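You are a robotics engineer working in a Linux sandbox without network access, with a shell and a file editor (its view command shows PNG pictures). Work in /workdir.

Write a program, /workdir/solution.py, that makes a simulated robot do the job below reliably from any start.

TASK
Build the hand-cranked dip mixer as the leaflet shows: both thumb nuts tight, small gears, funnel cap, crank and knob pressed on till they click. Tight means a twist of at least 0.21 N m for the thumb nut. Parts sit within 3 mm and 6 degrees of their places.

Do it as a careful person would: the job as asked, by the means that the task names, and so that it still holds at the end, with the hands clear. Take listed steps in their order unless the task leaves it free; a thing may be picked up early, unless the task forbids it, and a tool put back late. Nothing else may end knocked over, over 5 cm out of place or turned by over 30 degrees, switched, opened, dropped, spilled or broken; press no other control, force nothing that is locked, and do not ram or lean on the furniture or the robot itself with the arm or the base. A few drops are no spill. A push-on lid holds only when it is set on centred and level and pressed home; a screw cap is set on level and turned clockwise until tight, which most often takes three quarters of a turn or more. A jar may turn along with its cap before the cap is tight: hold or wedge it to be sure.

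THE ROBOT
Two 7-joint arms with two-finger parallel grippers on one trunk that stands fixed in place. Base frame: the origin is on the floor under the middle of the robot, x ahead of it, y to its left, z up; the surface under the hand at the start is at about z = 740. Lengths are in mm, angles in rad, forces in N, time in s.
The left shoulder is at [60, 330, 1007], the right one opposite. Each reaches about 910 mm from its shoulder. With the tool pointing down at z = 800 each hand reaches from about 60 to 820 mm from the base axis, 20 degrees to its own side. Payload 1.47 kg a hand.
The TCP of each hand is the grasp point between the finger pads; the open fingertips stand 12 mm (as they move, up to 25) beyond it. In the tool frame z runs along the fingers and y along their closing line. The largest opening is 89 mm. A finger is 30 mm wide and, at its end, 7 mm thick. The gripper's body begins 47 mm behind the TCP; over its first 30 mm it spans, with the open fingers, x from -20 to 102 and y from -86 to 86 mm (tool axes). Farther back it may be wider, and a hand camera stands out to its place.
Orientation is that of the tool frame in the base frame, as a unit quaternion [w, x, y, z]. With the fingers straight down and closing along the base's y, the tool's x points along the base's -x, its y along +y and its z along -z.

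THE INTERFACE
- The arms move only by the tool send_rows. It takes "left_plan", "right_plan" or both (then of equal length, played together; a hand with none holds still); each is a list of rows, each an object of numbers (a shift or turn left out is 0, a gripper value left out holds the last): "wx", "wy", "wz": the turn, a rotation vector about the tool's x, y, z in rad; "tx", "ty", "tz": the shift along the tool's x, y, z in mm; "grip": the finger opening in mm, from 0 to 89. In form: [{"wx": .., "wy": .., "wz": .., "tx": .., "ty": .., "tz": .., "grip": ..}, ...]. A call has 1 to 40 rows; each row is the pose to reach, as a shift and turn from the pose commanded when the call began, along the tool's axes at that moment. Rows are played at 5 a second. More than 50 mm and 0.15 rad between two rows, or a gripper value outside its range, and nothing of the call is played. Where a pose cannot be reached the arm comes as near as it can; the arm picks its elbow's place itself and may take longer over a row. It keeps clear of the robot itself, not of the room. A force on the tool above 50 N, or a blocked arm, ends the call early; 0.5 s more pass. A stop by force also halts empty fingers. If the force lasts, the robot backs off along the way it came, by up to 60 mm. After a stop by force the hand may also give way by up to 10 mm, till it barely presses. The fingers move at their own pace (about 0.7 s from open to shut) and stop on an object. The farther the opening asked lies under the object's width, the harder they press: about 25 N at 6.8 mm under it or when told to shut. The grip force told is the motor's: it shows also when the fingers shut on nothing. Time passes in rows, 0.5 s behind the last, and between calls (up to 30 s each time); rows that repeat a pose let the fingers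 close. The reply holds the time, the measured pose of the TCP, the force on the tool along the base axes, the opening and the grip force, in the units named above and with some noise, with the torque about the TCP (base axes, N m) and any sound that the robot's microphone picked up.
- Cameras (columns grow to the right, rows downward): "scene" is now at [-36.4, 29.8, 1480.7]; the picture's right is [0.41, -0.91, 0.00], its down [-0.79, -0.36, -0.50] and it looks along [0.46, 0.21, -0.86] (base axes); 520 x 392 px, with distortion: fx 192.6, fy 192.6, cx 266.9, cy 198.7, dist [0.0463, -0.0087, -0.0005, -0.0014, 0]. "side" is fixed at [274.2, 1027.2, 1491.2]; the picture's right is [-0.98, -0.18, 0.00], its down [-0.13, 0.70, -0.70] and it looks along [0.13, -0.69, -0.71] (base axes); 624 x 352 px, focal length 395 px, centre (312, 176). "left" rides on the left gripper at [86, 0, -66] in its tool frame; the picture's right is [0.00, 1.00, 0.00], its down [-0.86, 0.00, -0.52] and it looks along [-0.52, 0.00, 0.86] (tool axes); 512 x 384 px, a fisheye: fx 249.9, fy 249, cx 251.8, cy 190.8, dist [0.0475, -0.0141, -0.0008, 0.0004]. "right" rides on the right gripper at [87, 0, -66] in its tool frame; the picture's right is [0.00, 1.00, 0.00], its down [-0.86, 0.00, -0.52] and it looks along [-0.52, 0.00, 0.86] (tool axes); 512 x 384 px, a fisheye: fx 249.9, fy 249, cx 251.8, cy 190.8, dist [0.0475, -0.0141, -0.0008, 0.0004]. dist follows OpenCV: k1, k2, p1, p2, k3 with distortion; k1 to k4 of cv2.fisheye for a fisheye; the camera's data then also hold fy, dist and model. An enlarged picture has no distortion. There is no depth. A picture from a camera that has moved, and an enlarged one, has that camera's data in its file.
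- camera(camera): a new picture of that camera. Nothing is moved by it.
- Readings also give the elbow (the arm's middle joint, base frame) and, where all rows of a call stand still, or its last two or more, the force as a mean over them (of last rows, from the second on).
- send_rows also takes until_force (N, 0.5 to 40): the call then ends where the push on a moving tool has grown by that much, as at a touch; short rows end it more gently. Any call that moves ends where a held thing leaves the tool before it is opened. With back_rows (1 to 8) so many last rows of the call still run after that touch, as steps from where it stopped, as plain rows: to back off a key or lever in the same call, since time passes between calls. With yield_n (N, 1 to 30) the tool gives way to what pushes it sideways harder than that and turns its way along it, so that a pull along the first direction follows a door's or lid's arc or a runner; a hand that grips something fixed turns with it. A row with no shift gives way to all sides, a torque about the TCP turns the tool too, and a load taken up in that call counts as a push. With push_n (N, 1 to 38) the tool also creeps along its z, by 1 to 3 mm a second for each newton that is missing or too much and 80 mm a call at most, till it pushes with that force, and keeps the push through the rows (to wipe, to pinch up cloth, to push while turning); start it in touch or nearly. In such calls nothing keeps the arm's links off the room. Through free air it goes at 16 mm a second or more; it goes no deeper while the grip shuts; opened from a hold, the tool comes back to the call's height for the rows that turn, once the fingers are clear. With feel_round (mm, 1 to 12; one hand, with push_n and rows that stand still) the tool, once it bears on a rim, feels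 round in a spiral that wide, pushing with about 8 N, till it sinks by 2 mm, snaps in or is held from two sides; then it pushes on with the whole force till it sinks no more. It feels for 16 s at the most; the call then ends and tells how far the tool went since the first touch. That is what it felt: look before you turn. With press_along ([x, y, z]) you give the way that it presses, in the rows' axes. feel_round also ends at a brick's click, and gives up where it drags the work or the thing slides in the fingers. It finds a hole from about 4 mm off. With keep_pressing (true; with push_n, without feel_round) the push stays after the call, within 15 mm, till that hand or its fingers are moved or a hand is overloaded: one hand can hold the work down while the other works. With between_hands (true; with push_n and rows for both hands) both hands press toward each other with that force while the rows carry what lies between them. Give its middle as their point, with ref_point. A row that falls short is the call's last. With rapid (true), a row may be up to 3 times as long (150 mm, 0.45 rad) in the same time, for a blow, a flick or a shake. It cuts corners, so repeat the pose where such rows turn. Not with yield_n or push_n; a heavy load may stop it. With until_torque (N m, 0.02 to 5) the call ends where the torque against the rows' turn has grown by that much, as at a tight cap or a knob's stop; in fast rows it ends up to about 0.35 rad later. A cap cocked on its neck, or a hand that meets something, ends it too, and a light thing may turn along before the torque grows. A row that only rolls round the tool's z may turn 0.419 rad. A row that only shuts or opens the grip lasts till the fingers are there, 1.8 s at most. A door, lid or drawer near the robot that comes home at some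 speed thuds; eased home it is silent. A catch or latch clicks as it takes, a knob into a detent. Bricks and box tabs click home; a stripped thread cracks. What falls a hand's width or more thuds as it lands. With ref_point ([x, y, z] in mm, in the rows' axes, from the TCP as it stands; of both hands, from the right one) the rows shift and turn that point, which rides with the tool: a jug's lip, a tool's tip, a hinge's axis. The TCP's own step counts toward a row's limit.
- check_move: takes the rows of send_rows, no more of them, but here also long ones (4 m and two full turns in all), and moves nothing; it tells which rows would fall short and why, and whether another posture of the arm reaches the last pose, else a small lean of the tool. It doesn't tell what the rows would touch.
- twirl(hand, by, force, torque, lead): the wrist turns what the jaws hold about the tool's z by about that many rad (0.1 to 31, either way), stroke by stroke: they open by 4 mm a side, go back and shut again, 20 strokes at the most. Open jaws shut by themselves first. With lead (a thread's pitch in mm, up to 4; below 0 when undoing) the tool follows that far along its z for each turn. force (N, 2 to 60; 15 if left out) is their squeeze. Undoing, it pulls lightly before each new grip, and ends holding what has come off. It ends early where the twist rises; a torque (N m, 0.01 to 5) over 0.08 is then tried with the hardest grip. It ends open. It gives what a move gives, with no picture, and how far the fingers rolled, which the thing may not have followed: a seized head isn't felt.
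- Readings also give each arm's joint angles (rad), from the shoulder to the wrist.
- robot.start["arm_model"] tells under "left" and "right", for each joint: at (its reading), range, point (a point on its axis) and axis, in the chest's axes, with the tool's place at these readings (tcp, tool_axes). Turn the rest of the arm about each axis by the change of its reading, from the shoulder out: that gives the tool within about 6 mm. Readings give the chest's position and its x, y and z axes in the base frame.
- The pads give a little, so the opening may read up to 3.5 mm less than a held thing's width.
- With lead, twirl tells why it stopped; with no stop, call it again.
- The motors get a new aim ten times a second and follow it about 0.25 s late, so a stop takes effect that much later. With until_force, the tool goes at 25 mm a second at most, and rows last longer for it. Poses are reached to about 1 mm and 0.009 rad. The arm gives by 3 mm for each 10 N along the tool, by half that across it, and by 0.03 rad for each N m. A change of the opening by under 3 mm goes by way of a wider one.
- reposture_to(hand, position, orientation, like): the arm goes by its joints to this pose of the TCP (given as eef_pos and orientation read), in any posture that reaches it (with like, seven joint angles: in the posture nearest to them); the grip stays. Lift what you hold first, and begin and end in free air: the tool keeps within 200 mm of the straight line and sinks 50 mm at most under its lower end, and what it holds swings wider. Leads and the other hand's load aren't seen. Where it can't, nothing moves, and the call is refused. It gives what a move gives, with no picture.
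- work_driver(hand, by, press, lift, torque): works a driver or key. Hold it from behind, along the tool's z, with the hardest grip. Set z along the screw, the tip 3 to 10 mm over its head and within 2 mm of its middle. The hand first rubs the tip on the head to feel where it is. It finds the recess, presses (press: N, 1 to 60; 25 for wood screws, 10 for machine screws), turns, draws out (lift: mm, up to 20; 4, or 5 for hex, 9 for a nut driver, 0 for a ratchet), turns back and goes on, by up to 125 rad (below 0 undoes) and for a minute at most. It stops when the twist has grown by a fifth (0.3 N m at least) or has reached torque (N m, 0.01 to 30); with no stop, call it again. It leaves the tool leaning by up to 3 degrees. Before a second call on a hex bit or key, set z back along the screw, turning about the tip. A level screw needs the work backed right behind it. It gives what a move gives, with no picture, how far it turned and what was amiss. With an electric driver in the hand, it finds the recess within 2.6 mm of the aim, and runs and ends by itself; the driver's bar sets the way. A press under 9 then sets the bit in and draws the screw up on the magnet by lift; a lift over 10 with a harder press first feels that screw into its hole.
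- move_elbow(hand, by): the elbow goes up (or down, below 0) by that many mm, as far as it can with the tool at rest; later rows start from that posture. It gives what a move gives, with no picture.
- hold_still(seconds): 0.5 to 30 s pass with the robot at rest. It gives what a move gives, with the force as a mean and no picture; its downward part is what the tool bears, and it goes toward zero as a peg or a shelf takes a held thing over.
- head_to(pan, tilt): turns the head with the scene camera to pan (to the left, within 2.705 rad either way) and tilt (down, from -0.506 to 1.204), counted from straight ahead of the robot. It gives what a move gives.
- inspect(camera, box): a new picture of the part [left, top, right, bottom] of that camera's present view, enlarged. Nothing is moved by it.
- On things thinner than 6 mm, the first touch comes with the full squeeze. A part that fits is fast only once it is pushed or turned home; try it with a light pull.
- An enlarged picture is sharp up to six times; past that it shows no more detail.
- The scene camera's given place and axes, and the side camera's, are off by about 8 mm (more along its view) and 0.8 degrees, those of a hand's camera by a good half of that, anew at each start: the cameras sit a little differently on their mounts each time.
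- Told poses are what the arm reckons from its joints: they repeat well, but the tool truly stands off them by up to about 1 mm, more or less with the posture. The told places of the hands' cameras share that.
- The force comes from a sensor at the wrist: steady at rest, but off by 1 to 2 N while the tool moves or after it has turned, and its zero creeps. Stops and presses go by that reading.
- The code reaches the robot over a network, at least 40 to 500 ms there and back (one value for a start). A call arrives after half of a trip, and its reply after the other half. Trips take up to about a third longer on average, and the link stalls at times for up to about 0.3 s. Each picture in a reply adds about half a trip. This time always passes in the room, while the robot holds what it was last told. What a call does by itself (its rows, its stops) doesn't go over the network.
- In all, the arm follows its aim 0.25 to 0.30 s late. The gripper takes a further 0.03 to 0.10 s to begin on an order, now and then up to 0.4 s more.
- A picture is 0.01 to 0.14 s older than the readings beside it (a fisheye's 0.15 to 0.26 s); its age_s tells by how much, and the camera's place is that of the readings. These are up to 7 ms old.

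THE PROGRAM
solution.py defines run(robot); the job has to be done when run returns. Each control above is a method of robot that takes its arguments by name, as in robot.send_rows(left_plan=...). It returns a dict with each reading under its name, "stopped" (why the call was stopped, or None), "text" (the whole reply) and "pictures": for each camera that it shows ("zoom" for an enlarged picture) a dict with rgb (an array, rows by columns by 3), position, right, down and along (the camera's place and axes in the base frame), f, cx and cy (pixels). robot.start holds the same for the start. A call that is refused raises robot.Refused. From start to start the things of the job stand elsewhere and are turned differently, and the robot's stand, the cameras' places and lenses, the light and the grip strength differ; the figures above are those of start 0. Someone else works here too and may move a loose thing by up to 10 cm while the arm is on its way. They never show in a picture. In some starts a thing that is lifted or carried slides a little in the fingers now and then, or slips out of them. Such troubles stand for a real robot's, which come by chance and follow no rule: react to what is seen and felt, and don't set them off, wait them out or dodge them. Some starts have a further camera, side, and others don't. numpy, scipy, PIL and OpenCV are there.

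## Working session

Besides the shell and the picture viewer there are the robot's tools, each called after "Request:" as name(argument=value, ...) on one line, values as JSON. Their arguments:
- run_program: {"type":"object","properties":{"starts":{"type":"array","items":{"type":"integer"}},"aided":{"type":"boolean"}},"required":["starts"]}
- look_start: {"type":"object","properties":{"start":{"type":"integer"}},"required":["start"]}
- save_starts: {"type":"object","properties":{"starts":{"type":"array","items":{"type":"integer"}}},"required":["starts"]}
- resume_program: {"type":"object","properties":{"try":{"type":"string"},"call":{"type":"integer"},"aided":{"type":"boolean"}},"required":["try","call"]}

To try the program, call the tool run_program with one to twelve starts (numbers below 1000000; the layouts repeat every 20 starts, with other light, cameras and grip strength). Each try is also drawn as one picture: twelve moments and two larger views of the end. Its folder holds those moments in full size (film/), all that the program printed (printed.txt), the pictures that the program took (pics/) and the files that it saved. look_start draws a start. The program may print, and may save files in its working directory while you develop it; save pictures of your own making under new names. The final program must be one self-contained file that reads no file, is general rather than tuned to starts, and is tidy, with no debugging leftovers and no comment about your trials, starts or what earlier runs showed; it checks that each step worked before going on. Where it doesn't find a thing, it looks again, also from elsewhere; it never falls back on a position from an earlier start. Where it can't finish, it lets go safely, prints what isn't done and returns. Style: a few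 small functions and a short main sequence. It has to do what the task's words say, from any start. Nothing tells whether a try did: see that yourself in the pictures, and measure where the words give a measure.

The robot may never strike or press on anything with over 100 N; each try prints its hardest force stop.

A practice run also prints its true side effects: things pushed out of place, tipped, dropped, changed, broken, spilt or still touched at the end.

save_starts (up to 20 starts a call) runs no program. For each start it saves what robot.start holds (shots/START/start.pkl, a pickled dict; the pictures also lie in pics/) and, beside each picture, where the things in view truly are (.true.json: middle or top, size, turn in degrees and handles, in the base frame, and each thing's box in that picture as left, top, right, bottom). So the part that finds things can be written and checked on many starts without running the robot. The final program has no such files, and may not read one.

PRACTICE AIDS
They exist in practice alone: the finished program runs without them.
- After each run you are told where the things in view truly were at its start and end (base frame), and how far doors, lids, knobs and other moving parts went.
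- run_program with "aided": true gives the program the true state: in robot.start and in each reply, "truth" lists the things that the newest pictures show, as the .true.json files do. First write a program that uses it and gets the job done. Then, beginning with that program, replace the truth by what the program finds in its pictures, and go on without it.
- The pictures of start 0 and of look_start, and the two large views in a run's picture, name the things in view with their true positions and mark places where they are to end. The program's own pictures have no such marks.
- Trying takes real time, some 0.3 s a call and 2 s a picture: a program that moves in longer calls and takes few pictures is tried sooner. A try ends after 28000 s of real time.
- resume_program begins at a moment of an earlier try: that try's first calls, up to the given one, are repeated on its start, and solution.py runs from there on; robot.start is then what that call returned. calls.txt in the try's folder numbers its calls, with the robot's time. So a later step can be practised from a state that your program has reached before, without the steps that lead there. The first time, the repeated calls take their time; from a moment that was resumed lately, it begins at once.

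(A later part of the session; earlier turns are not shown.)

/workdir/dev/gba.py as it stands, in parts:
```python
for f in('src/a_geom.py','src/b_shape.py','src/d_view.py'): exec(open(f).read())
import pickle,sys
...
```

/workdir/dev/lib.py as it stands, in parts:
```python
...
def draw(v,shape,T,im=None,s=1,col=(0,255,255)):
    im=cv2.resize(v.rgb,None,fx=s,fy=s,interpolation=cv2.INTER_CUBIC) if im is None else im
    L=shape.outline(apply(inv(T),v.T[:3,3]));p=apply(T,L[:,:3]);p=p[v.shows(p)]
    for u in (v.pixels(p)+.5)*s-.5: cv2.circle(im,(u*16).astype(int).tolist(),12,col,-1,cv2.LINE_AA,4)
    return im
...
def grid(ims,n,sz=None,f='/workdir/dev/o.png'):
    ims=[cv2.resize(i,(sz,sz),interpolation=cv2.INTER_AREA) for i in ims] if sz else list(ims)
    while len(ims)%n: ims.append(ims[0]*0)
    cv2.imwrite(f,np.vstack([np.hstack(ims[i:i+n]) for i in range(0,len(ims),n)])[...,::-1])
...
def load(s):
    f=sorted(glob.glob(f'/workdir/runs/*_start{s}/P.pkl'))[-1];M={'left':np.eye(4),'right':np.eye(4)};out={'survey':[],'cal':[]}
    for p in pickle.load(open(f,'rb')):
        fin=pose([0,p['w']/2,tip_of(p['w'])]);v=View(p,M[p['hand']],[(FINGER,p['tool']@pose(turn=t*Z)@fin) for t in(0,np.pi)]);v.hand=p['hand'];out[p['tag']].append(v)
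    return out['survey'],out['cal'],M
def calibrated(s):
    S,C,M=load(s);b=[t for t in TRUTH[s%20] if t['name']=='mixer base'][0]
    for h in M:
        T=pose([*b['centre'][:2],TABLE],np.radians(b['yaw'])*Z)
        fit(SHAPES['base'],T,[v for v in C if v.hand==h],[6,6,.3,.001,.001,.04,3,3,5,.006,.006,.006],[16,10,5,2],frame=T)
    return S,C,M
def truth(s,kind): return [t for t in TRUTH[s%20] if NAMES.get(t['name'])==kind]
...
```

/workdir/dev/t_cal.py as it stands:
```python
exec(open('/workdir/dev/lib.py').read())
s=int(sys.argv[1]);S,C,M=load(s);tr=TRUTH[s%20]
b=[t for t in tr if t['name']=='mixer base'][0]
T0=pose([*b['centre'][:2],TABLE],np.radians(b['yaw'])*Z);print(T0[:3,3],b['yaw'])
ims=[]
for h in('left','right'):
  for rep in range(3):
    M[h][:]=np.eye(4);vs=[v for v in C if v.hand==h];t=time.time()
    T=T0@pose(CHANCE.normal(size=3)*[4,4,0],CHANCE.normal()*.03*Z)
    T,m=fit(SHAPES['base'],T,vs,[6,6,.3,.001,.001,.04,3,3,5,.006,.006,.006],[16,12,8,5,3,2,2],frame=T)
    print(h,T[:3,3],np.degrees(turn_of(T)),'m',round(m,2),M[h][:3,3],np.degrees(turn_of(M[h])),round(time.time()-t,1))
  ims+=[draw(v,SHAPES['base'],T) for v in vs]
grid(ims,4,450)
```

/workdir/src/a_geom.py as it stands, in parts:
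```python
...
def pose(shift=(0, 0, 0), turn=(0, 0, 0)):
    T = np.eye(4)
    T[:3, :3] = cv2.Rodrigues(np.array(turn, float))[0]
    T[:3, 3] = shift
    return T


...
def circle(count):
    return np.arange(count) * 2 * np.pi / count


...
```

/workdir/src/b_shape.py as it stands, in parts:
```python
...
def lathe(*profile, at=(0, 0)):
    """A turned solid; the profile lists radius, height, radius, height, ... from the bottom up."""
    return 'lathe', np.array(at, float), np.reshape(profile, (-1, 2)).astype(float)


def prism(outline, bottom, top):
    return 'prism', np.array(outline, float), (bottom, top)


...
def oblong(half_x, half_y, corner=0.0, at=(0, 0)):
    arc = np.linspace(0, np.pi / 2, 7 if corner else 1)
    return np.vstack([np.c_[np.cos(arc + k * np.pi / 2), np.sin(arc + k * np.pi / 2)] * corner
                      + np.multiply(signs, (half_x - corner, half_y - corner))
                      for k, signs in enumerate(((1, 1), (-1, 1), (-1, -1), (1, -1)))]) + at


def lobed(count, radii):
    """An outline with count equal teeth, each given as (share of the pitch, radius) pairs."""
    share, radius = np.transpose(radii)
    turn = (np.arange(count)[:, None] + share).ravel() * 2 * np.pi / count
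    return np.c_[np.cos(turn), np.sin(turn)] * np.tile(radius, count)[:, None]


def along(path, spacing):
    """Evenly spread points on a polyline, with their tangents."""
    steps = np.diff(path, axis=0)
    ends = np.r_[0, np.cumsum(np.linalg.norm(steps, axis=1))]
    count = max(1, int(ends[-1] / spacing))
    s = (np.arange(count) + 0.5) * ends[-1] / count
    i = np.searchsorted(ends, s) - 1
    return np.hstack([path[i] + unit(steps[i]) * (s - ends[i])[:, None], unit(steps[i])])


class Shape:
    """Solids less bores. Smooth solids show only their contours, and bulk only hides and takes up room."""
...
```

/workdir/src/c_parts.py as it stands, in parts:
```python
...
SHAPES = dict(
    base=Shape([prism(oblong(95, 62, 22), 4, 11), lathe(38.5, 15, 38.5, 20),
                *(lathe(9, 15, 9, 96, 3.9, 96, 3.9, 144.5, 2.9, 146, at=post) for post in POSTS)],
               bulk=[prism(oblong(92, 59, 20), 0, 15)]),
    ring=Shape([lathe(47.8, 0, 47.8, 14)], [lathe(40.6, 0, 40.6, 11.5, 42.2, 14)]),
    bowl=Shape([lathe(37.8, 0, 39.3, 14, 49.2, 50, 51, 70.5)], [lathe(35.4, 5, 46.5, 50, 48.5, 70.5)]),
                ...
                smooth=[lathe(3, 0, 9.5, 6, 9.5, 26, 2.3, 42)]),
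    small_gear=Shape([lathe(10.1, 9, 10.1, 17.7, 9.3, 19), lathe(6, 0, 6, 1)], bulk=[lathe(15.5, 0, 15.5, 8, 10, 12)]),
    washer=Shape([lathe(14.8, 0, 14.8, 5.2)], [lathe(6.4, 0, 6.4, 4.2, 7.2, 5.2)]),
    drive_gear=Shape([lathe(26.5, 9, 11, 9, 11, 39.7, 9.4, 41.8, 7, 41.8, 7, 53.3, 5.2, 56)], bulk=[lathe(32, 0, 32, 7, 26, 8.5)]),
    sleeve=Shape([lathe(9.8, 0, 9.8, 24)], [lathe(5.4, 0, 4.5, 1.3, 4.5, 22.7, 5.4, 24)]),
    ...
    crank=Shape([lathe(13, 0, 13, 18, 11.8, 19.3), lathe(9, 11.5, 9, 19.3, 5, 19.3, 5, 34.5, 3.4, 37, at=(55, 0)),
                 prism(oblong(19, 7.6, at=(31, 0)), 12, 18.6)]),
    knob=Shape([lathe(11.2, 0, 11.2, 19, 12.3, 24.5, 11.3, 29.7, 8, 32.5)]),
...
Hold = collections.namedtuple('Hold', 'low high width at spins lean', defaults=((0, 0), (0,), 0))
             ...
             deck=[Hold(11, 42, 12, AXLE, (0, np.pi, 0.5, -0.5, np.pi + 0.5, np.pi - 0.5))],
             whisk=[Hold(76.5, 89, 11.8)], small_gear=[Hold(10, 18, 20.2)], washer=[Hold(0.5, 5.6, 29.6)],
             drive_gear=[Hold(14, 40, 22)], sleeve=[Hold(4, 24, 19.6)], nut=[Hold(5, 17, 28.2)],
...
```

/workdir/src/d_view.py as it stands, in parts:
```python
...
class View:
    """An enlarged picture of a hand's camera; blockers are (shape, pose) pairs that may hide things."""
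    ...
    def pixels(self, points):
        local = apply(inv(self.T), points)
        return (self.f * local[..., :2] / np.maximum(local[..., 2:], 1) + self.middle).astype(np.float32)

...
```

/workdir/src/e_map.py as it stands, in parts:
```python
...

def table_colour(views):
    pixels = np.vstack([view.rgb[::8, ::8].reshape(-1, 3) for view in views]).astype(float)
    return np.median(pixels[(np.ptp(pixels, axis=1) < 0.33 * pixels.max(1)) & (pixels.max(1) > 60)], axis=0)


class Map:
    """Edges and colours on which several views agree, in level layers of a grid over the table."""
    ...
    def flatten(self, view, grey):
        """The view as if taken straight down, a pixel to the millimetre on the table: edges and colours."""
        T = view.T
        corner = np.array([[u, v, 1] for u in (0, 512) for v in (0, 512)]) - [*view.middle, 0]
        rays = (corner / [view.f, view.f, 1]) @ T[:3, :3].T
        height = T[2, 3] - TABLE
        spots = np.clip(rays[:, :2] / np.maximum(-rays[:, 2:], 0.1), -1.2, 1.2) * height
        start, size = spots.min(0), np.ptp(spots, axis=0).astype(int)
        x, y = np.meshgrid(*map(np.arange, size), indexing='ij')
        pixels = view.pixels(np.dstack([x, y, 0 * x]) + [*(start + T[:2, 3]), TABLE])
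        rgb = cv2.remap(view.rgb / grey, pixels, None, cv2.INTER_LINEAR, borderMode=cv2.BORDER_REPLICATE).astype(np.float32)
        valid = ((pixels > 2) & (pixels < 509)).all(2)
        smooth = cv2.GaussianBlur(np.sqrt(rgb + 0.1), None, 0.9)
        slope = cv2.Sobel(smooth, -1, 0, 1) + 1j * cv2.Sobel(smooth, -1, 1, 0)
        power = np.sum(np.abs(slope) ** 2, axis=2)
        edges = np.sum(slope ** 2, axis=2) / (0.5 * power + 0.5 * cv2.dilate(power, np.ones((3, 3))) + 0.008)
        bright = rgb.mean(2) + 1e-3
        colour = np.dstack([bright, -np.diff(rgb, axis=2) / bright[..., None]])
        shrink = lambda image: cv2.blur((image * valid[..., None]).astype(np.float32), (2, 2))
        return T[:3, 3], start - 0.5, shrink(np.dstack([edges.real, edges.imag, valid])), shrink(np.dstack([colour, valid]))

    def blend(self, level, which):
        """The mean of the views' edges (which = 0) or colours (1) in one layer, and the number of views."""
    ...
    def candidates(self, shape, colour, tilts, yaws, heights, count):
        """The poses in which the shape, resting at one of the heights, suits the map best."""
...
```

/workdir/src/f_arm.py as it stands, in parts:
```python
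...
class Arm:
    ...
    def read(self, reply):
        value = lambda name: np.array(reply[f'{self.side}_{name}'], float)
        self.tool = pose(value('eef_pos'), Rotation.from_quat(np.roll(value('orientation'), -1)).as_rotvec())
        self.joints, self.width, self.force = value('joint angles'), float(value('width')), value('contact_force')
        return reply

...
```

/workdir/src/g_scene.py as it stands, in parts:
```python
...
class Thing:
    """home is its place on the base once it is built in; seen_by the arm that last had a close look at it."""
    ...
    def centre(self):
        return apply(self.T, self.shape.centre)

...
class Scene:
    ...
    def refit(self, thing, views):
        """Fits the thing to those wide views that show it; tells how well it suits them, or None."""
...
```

```bash
cd /workdir; python3 dev/t_cal.py 43; cp dev/o.png /tmp/cal43.png; python3 - <<'E'
exec(open('/workdir/dev/lib.py').read())
P=pickle.load(open('dev/close12.pkl','rb'));d=pickle.load(open('dev/d12.pkl','rb'))
print([(i,p['tag']) for i,p in enumerate(P)][::3]);print({k:(v[:3,3] if hasattr(v,'shape') else v) for k,v in d[1].items()})
E
```

```text
[507. 111. 740.] -85.0
left [509.56 110.09 740.01] [  0.02  -0.03 -85.03] m 0.7 [0.58 2.22 7.32] [-0.13  0.09  0.14] 0.6
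left [509.56 110.08 740.01] [  0.02  -0.03 -84.95] m 0.7 [0.5  2.22 7.32] [-0.13  0.12  0.08] 0.6
left [509.56 110.08 740.01] [  0.02  -0.03 -84.92] m 0.7 [0.45 2.22 7.32] [-0.13  0.14  0.05] 0.6
right [507.12 111.   740.  ] [  0.02  -0.01 -84.57] m 0.65 [ 0.61 -0.96 -0.41] [-0.38  0.04 -0.06] 0.6
right [507.12 111.   740.  ] [  0.02  -0.01 -84.61] m 0.65 [ 0.66 -0.97 -0.41] [-0.38  0.02 -0.02] 0.6
right [507.12 111.01 740.  ] [  0.02  -0.01 -84.57] m 0.65 [ 0.61 -0.97 -0.41] [-0.38  0.04 -0.06] 0.6
[(0, 'grip'), (3, 'grip'), (6, 'grip'), (9, 'base'), (12, 'post'), (15, 'ring'), (18, 'bowl'), (21, 'deck'), (24, 'cover'), (27, 'small'), (30, 'cap'), (33, 'drive'), (36, 'crank'), (39, 'washer'), (42, 'whisk'), (45, 'funnel'), (48, 'nut'), (51, 'sleeve'), (54, 'knob'), (57, 'small'), (60, 'rack')]
{0: ['base', array([[  0.  ,   1.  ,   0.  , 445.5 ],
       [ -1.  ,   0.  ,  -0.  , 218.42],
       [ -0.  ,  -0.  ,   1.  , 740.01],
       [  0.  ,   0.  ,   0.  ,   1.  ]]), [3, 3, 0.1, 0.0001, 0.0001, 0.05], array([[  0.01,   1.  ,   0.  , 445.85],
       [ -1.  ,   0.01,  -0.  , 217.64],
       [ -0.  ,  -0.  ,   1.  , 740.  ],
       [  0.  ,   0.  ,   0.  ,   1.  ]])], 1: ['ring', array([[ -0.24,   0.97,  -0.  , 348.77],
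       [ -0.97,  -0.24,   0.  , 388.88],
       [  0.  ,   0.  ,   1.  , 739.99],
       [  0.  ,   0.  ,   0.  ,   1.  ]]), [3, 3, 0.1, 0.0001, 0.0001, 0.05], array([[ -0.24,   0.97,   0.  , 348.81],
       [ -0.97,  -0.24,  -0.  , 388.82],
       [ -0.  ,  -0.  ,   1.  , 740.  ],
       [  0.  ,   0.  ,   0.  ,   1.  ]])], 2: ['bowl', array([[  0.96,   0.28,  -0.  , 502.33],
       [ -0.28,   0.96,   0.  , 390.91],
       [  0.  ,  -0.  ,   1.  , 740.  ],
       [  0.  ,   0.  ,   0.  ,   1.  ]]), [3, 3, 0.1, 0.0001, 0.0001, 0.05], array([[  0.96,   0.28,   0.  , 502.87],
       [ -0.28,   0.96,   0.  , 391.42],
       [  0.  ,  -0.  ,   1.  , 740.  ],
       [  0.  ,   0.  ,   0.  ,   1.  ]])], 3: ['deck', array([[ -0.96,   0.28,  -0.  , 404.62],
       [ -0.28,  -0.96,  -0.  , 547.43],
       [ -0.  ,  -0.  ,   1.  , 754.01],
       [  0.  ,   0.  ,   0.  ,   1.  ]]), [3, 3, 0.1, 0.0001, 0.0001, 0.05], array([[ -0.96,   0.28,  -0.  , 405.13],
       [ -0.28,  -0.96,  -0.  , 547.42],
       [ -0.  ,  -0.  ,   1.  , 754.  ],
       [  0.  ,   0.  ,   0.  ,   1.  ]])], 4: ['small', array([[  0.94,  -0.35,   0.  , 339.  ],
       [  0.35,   0.94,   0.  , 254.39],
       [ -0.  ,  -0.  ,   1.  , 739.95],
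       [  0.  ,   0.  ,   0.  ,   1.  ]]), [3, 3, 0.1, 0.0001, 0.0001, 0.05], array([[  0.94,  -0.35,   0.  , 339.17],
       [  0.35,   0.94,  -0.  , 254.02],
       [ -0.  ,   0.  ,   1.  , 740.  ],
       [  0.  ,   0.  ,   0.  ,   1.  ]])], 5: ['cap', array([[  0.97,   0.25,  -0.  , 266.26],
       [ -0.25,   0.97,   0.  , 274.1 ],
       [  0.  ,  -0.  ,   1.  , 740.02],
       [  0.  ,   0.  ,   0.  ,   1.  ]]), [3, 3, 0.1, 0.0001, 0.0001, 0.05], array([[  0.97,   0.25,  -0.  , 266.2 ],
       [ -0.25,   0.97,   0.  , 274.14],
       [  0.  ,  -0.  ,   1.  , 740.  ],
       [  0.  ,   0.  ,   0.  ,   1.  ]])], 6: ['drive', array([[  1.  ,   0.04,  -0.  , 320.1 ],
       [ -0.04,   1.  ,   0.  , 137.61],
       [  0.  ,  -0.  ,   1.  , 740.  ],
       [  0.  ,   0.  ,   0.  ,   1.  ]]), [3, 3, 0.1, 0.0001, 0.0001, 0.05], array([[  1.  ,   0.04,  -0.  , 320.06],
       [ -0.04,   1.  ,   0.  , 137.51],
       [  0.  ,  -0.  ,   1.  , 740.  ],
       [  0.  ,   0.  ,   0.  ,   1.  ]])], 7: ['washer', array([[  0.88,  -0.48,  -0.  , 435.11],
       [  0.48,   0.88,   0.  ,  53.49],
       [ -0.  ,  -0.  ,   1.  , 759.02],
       [  0.  ,   0.  ,   0.  ,   1.  ]]), [3, 3, 0.1, 0.0001, 0.0001, 0.05], array([[  0.88,  -0.48,  -0.  , 434.98],
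       [  0.48,   0.88,   0.  ,  53.67],
       [ -0.  ,  -0.  ,   1.  , 759.  ],
       [  0.  ,   0.  ,   0.  ,   1.  ]])], 8: ['whisk', array([[   0.54,    0.84,    0.  ,  536.03],
       [  -0.84,    0.54,    0.  , -217.24],
       [   0.  ,   -0.  ,    1.  ,  740.  ],
       [   0.  ,    0.  ,    0.  ,    1.  ]]), [3, 3, 0.1, 0.0001, 0.0001, 0.05], array([[   0.54,    0.84,    0.  ,  536.39],
       [  -0.84,    0.54,    0.  , -217.03],
       [   0.  ,   -0.  ,    1.  ,  740.  ],
       [   0.  ,    0.  ,    0.  ,    1.  ]])], 9: ['funnel', array([[   1.  ,    0.01,   -0.  ,  535.28],
       [  -0.01,    1.  ,    0.  , -129.77],
       [   0.  ,   -0.  ,    1.  ,  779.99],
       [   0.  ,    0.  ,    0.  ,    1.  ]]), [3, 3, 0.1, 0.0001, 0.0001, 0.05], array([[   1.  ,    0.01,   -0.  ,  535.27],
       [  -0.01,    1.  ,    0.  , -129.55],
       [   0.  ,   -0.  ,    1.  ,  780.  ],
       [   0.  ,    0.  ,    0.  ,    1.  ]])], 10: ['nut', array([[   1.  ,   -0.  ,    0.  ,  454.73],
       [   0.  ,    1.  ,   -0.  , -242.77],
       [  -0.  ,    0.  ,    1.  ,  740.01],
       [   0.  ,    0.  ,    0.  ,    1.  ]]), [3, 3, 0.1, 0.0001, 0.0001, 0.05], array([[   1.  ,   -0.  ,    0.  ,  454.54],
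       [   0.  ,    1.  ,   -0.  , -242.43],
       [  -0.  ,    0.  ,    1.  ,  740.  ],
       [   0.  ,    0.  ,    0.  ,    1.  ]])], 11: ['sleeve', array([[   0.83,    0.56,   -0.  ,  310.31],
       [  -0.56,    0.83,    0.  , -245.7 ],
       [   0.  ,    0.  ,    1.  ,  739.99],
       [   0.  ,    0.  ,    0.  ,    1.  ]]), [3, 3, 0.1, 0.0001, 0.0001, 0.05], array([[   0.83,    0.56,   -0.  ,  310.2 ],
       [  -0.56,    0.83,    0.  , -245.41],
       [   0.  ,   -0.  ,    1.  ,  740.  ],
       [   0.  ,    0.  ,    0.  ,    1.  ]])], 12: ['knob', array([[  -0.78,   -0.62,    0.  ,  251.11],
       [   0.62,   -0.78,   -0.  , -189.14],
       [   0.  ,    0.  ,    1.  ,  739.95],
       [   0.  ,    0.  ,    0.  ,    1.  ]]), [3, 3, 0.1, 0.0001, 0.0001, 0.05], array([[  -0.78,   -0.62,    0.  ,  251.03],
       [   0.62,   -0.78,   -0.  , -188.87],
       [   0.  ,   -0.  ,    1.  ,  740.  ],
       [   0.  ,    0.  ,    0.  ,    1.  ]])], 13: ['small', array([[  0.9 ,  -0.44,  -0.  , 256.26],
       [  0.44,   0.9 ,   0.  , -96.16],
       [  0.  ,  -0.  ,   1.  , 740.05],
       [  0.  ,   0.  ,   0.  ,   1.  ]]), [3, 3, 0.1, 0.0001, 0.0001, 0.05], array([[  0.9 ,  -0.44,  -0.  , 255.77],
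       [  0.44,   0.9 ,  -0.  , -96.07],
       [  0.  ,   0.  ,   1.  , 740.  ],
       [  0.  ,   0.  ,   0.  ,   1.  ]])], 14: ['cover', array([[  0.98,   0.2 ,  -0.  , 627.58],
       [ -0.2 ,   0.98,   0.  , 562.89],
       [  0.  ,  -0.  ,   1.  , 754.  ],
       [  0.  ,   0.  ,   0.  ,   1.  ]]), [3, 3, 0.1, 0.0001, 0.0001, 0.05], array([[  0.98,   0.21,   0.  , 627.  ],
       [ -0.21,   0.98,   0.  , 564.  ],
       [  0.  ,   0.  ,   1.  , 754.  ],
       [  0.  ,   0.  ,   0.  ,   1.  ]])], 15: ['crank', array([[  0.72,   0.69,   0.06, 549.28],
       [ -0.69,   0.72,  -0.09, 133.45],
       [ -0.1 ,   0.02,   0.99, 742.23],
       [  0.  ,   0.  ,   0.  ,   1.  ]]), [3, 3, 1, 0.01, 0.1, 0.1], array([[  0.7 ,   0.71,   0.09, 552.  ],
       [ -0.7 ,   0.71,  -0.09, 134.  ],
       [ -0.13,   0.  ,   0.99, 741.5 ],
       [  0.  ,   0.  ,   0.  ,   1.  ]])]}
```

```bash
cd /workdir; cat >> dev/lib.py <<'E'
def close12(tag):
    P=pickle.load(open('/workdir/dev/close12.pkl','rb'));M,D=pickle.load(open('/workdir/dev/d12.pkl','rb'))[:2]
    vs=[View(p,M[p['hand']].copy()) for p in P if p['tag']==tag][:3];return vs,[d[1] for d in D.values() if d[0]==tag][0]
E
python3 - <<'E'
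exec(open('/workdir/dev/lib.py').read())
ims=[]
for tag in('small','drive','nut'):
    vs,T=close12(tag);ims+=[cv2.resize(v.rgb,(560,560),interpolation=cv2.INTER_CUBIC) for v in vs]
grid(ims,3)
E
```

```text
(no output)
```

View /workdir/dev/o.png

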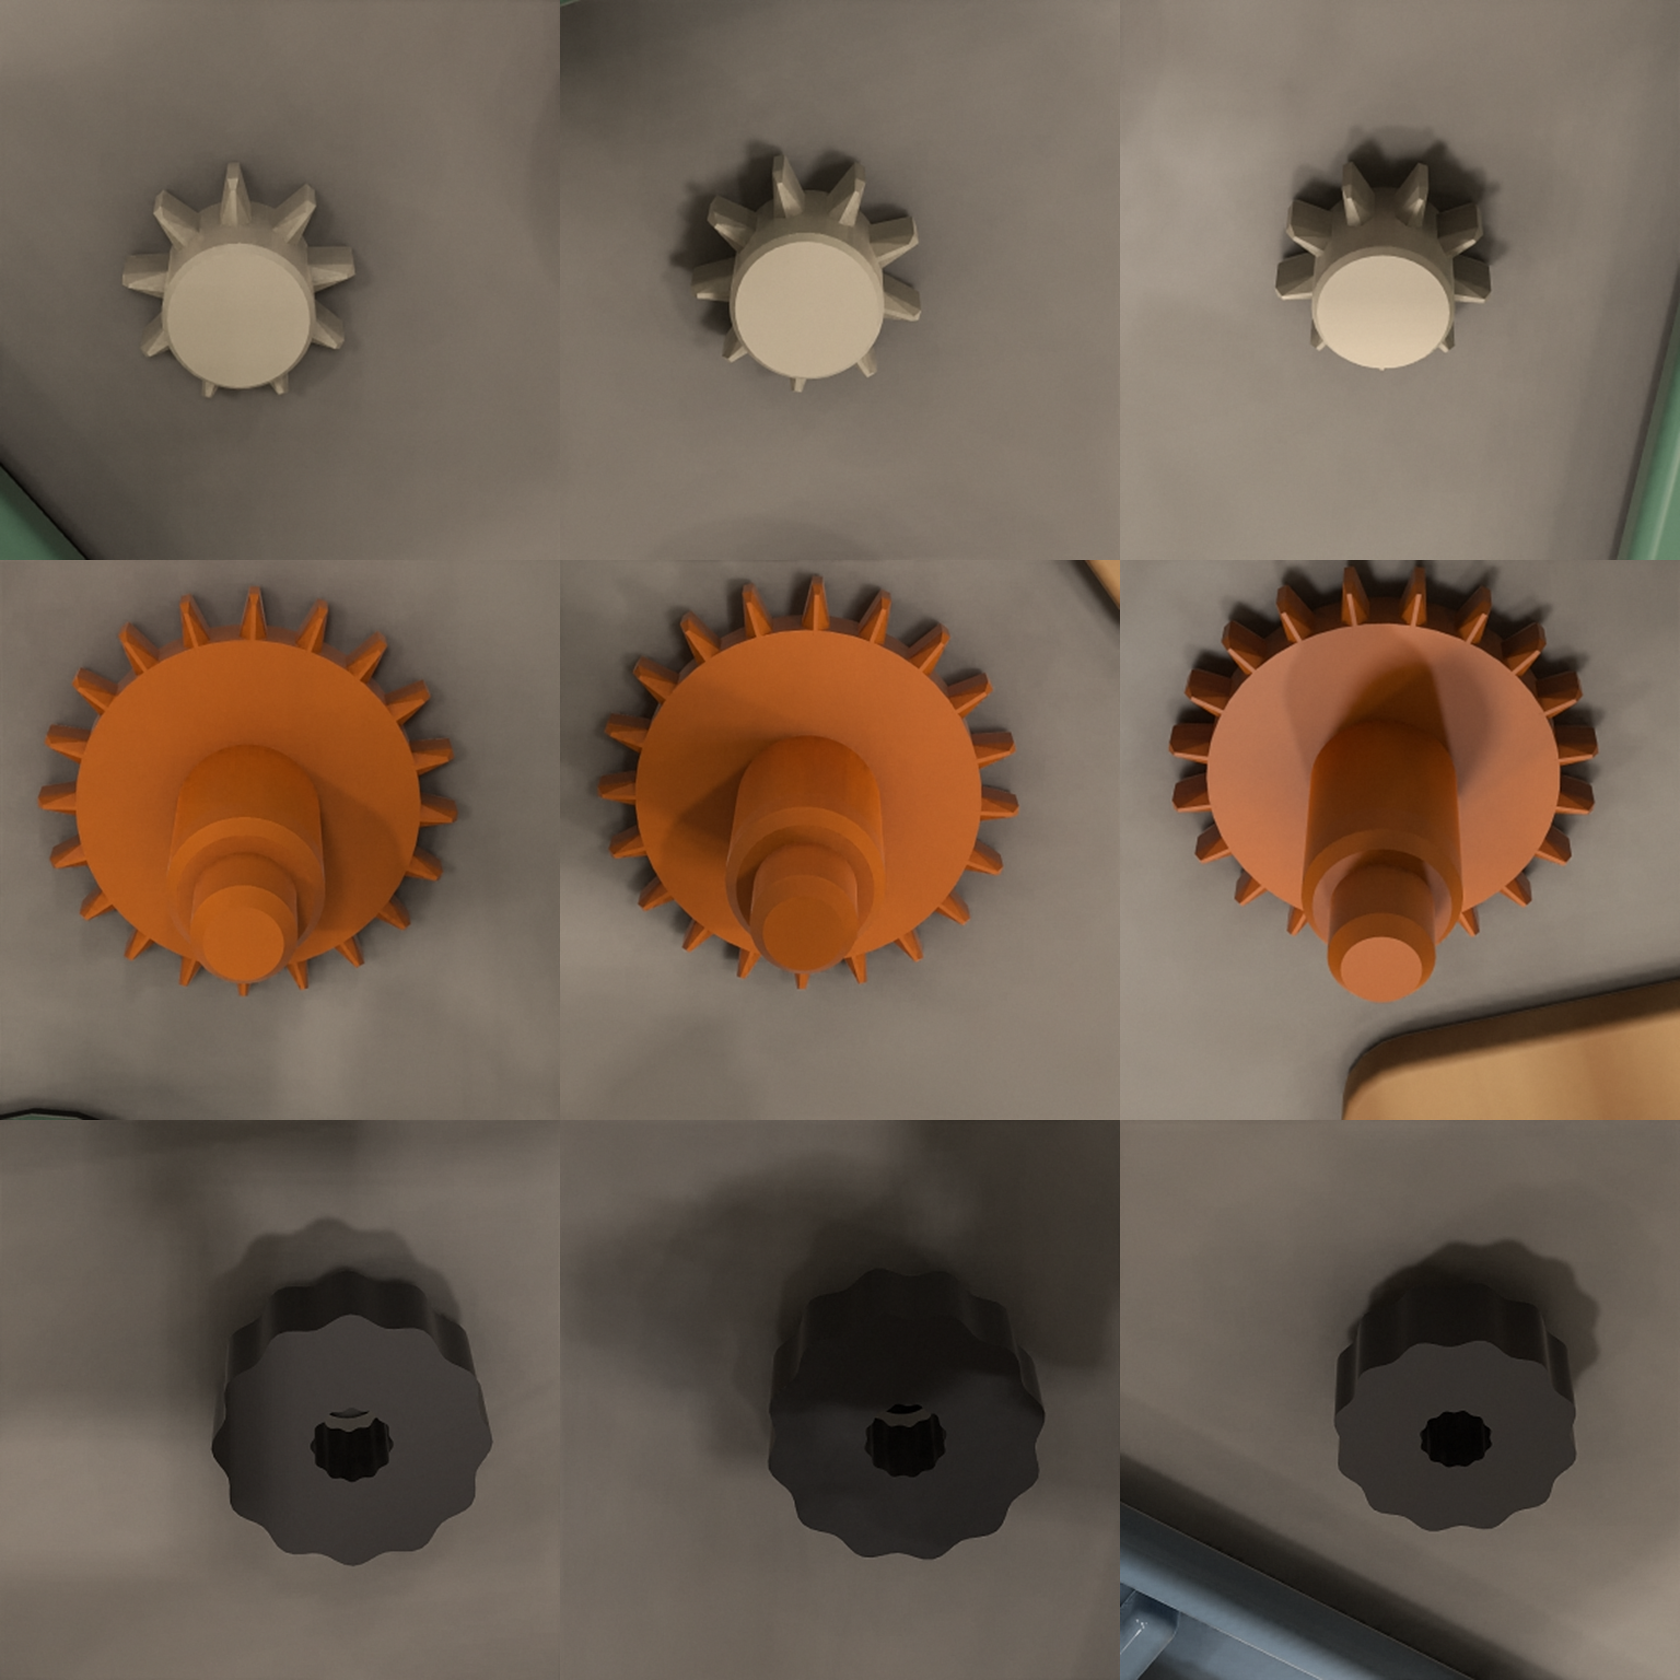

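```bash
cd /workdir; python3 - <<'E'
s=open('src/c_parts.py').read()
import re
def rep(name,new):
    global s
    s,n=re.subn(r'    %s=Shape\(.*?\),\n(?=    [a-z_]+=Shape)'%name,'    %s=%s,\n'%(name,new),s,count=1,flags=re.S);assert n
rep('small_gear','''Shape([lathe(10.1, 0, 10.1, 9, 10.1, 17.7, 9.3, 19)], [lathe(6, 0, 6, 16)],
                     bulk=[lathe(16, 0, 16, 8, 10, 11)])''')
rep('drive_gear','''Shape([lathe(26.5, 0, 26.5, 9, 11, 9, 11, 39.7, 9.4, 41.8, 7, 41.8, 7, 53.3, 5.2, 56)],
                     [lathe(6.3, 0, 6.3, 35)], bulk=[lathe(32.5, 0, 32.5, 7, 26, 8.5)])''')
rep('cap','Shape([lathe(24.6, 0, 24.6, 10.5, 23.6, 12)], [lathe(21, 0, 21, 9)])')
rep('knob','Shape([lathe(11.2, 0, 11.2, 19, 12.3, 24.5, 11.3, 29.7, 8, 32.5)], [lathe(5, 0, 5, 18)])')
s=s.replace("prism(oblong(19, 7.6, at=(31, 0)), 12, 18.6)]),","prism(oblong(19, 7.6, at=(31, 0)), 12, 18.6)], [lathe(7, 0, 7, 14)]),")
s=s.replace("10.1, 0, 10.1, 9, 10.1, 17.7","10.1, 0, 10.1, 17.7").replace("small_gear=[Hold(10, 18","small_gear=[Hold(11.5, 18")
open('src/c_parts.py','w').write(s)
s=open('src/b_shape.py').read()
s=s[:s.index("def lobed")]+s[s.index("def along"):]
open('src/b_shape.py','w').write(s)
E
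cat > /tmp/t.py <<'E'
exec(open('/workdir/dev/lib.py').read())
ims=[];sh=SHAPES['whisk']
for s in(38,40):
    S,C,M=calibrated(s);tr=[t for t in truth(s,'whisk') if t['tilt']>20][0];c=np.array(tr['centre'])
    m=Map(S,c[:2]-110,c[:2]+110)
    for T,sc in m.candidates(sh,'metal',[(0,y,0) for y in(1.35,1.48,1.6)],circle(60),[0,6.5,10],3):
        th=Thing('whisk',T);c0=th.centre;ma=Scene().refit(th,S);print(s,c,c0.round(),th.centre.round(),th.T[:3,2],round(sc,2),ma)
        if np.linalg.norm(c0-c)<8:
          for v in sorted(S,key=lambda v:np.linalg.norm(v.T[:3,3]-c))[:2]:
            u=v.pixels(c);ims.append(cv2.getRectSubPix(draw(v,sh,th.T,s=3),(450,450),(u*3).tolist()))
    v,n=m.blend(6,0);ims.append(cv2.resize(np.dstack([np.clip(np.hypot(v[...,0],v[...,1])*300,0,255)]*3).astype(np.uint8),(450,450)))
    ims.append(cv2.resize(np.clip(m.blend(6,1)[0]*[100,300,300]+[0,128,128],0,255).astype(np.uint8),(450,450)))
grid(ims,4)
E
python3 /tmp/t.py
```

```text
38 [558.  11. 760.] [558.  15. 757.] [559.  15. 755.] [-0.96  0.19  0.22] 0.17 0.30547625
38 [558.  11. 760.] [572.  39. 757.] [572.  39. 753.] [-0.07 -0.99  0.12] 0.17 0.24068093
38 [558.  11. 760.] [574. -31. 757.] [572. -31. 754.] [-0.04  0.99  0.16] 0.14 0.21528369
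40 [405.  99. 754.] [453. 139. 757.] [453. 138. 756.] [-0.58 -0.81 -0.09] 0.17 0.18788342
40 [405.  99. 754.] [425.  65. 753.] [423.  64. 753.] [-0.03  0.99  0.13] 0.17 0.26103678
40 [405.  99. 754.] [453. 129. 753.] [453. 125. 754.] [-0.46 -0.87  0.16] 0.16 0.22047222
```

View /workdir/dev/o.png

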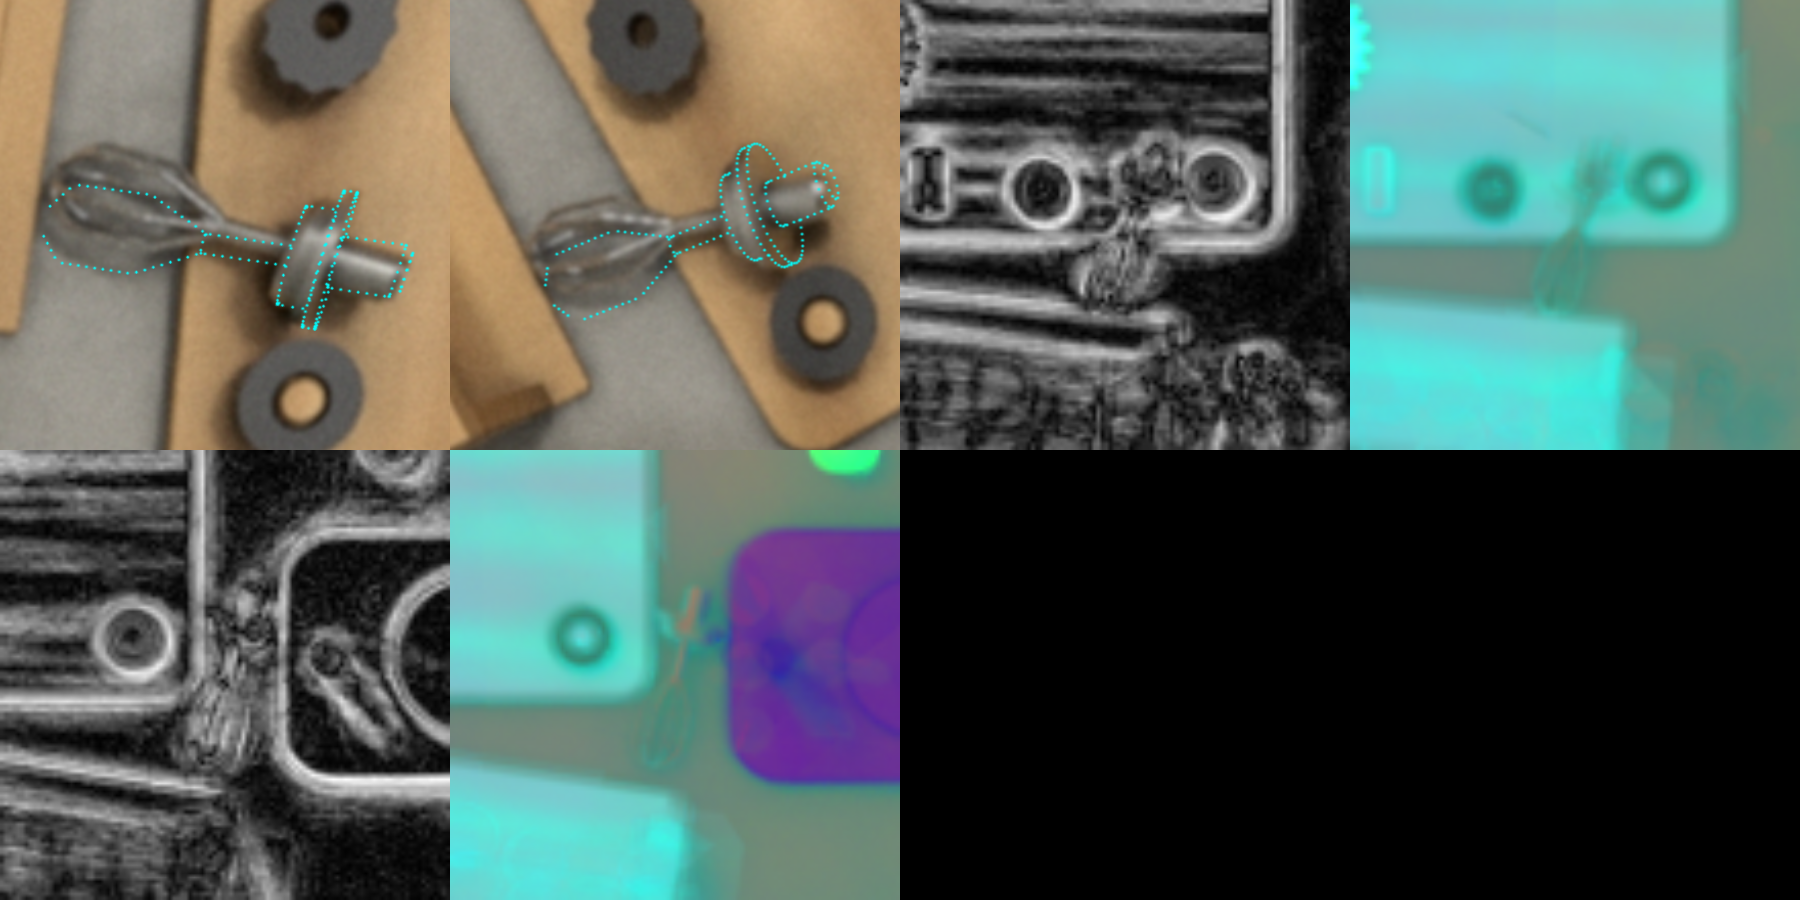

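```bash
cd /workdir; python3 - <<'E'
s=open('src/e_map.py').read()
old=s[s.index("        smooth = cv2.GaussianBlur(np.sqrt"):s.index("        bright = rgb.mean")]
new='''        smooth = cv2.GaussianBlur(np.sqrt(rgb + 0.1), None, SG)
        slope = cv2.Sobel(smooth, -1, 0, 1) + 1j * cv2.Sobel(smooth, -1, 1, 0)
        power = np.sum(np.abs(slope) ** 2, axis=2)
        sharp = cv2.morphologyEx(np.sqrt(power), cv2.MORPH_TOPHAT, np.ones((TH, TH))) ** 2
        edges = np.sum(slope ** 2, axis=2) / (power + 1e-9) * sharp / (0.5 * sharp + 0.5 * cv2.dilate(sharp, np.ones((3, 3))) + FL)
'''
s=s.replace(old,new).replace("def table_colour","SG, TH, FL = 0.9, 5, 0.008\n\n\ndef table_colour")
open('src/e_map.py','w').write(s)
E
cat > /tmp/t.py <<'E'
exec(open('/workdir/dev/lib.py').read())
ims=[];sh=SHAPES['whisk']
for s in(38,40):
    S,C,M=calibrated(s);tr=[t for t in truth(s,'whisk') if t['tilt']>20][0];c=np.array(tr['centre'])
    r=[]
    for y in np.radians(np.arange(150,215,5)):
        th=Thing('whisk',pose(c,y*Z)@pose(turn=np.radians(tr['tilt'])*Y)@pose(-sh.centre));ma=Scene().refit(th,S);r.append((ma,th.centre.round(),th.T[:3,2]))
    print(max(r,key=lambda r:r[0]))
    for SG,TH,FL in((.9,5,.008),(.6,5,.008),(.6,4,.008),(.6,5,.02)):
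        m=Map(S,c[:2]-130,c[:2]+130);o=[]
        for T,sc in m.candidates(sh,'metal',[(0,y,0) for y in(1.35,1.48,1.6)],circle(60),[0,6.5,10],5):
            th=Thing('whisk',T);c0=th.centre;ma=Scene().refit(th,S);o.append(f'{np.linalg.norm(th.centre-c):.0f}:{sc:.2f}/{ma or 0:.2f}')
        print(s,SG,TH,FL,o)
        v,n=m.blend(6,0);ims.append(cv2.resize(np.dstack([np.clip(np.hypot(v[...,0],v[...,1])*300,0,255)]*3).astype(np.uint8),(400,400)))
grid(ims,4)
E
python3 /tmp/t.py
```

```text
(np.float32(0.40140378), array([559.,  11., 761.]), array([-0.93,  0.33,  0.19]))
38 0.9 5 0.008 ['1:0.11/0.40', '30:0.10/0.27', '31:0.09/0.22', '120:0.09/0.13', '44:0.09/0.22']
38 0.6 5 0.008 ['7:0.12/0.33', '31:0.10/0.26', '118:0.10/0.12', '31:0.10/0.22', '44:0.08/0.22']
38 0.6 4 0.008 ['2:0.12/0.35', '118:0.12/0.12', '31:0.11/0.26', '116:0.11/0.11', '31:0.10/0.24']
38 0.6 5 0.02 ['1:0.11/0.40', '31:0.09/0.25', '31:0.09/0.24', '118:0.08/0.12']
(np.float32(0.3699115), array([405.,  99., 752.]), array([-0.96,  0.27,  0.08]))
40 0.9 5 0.008 ['1:0.14/0.37', '32:0.11/0.26', '57:0.10/0.20', '28:0.10/0.23', '48:0.10/0.21']
40 0.6 5 0.008 ['2:0.15/0.37', '63:0.10/0.18', '33:0.10/0.25', '26:0.10/0.21', '46:0.09/0.23']
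40 0.6 4 0.008 ['2:0.14/0.37', '39:0.11/0.26', '26:0.11/0.21', '62:0.10/0.18', '22:0.10/0.22']
40 0.6 5 0.02 ['2:0.15/0.37', '32:0.10/0.23', '27:0.09/0.23', '58:0.09/0.21', '56:0.09/0.18']
```

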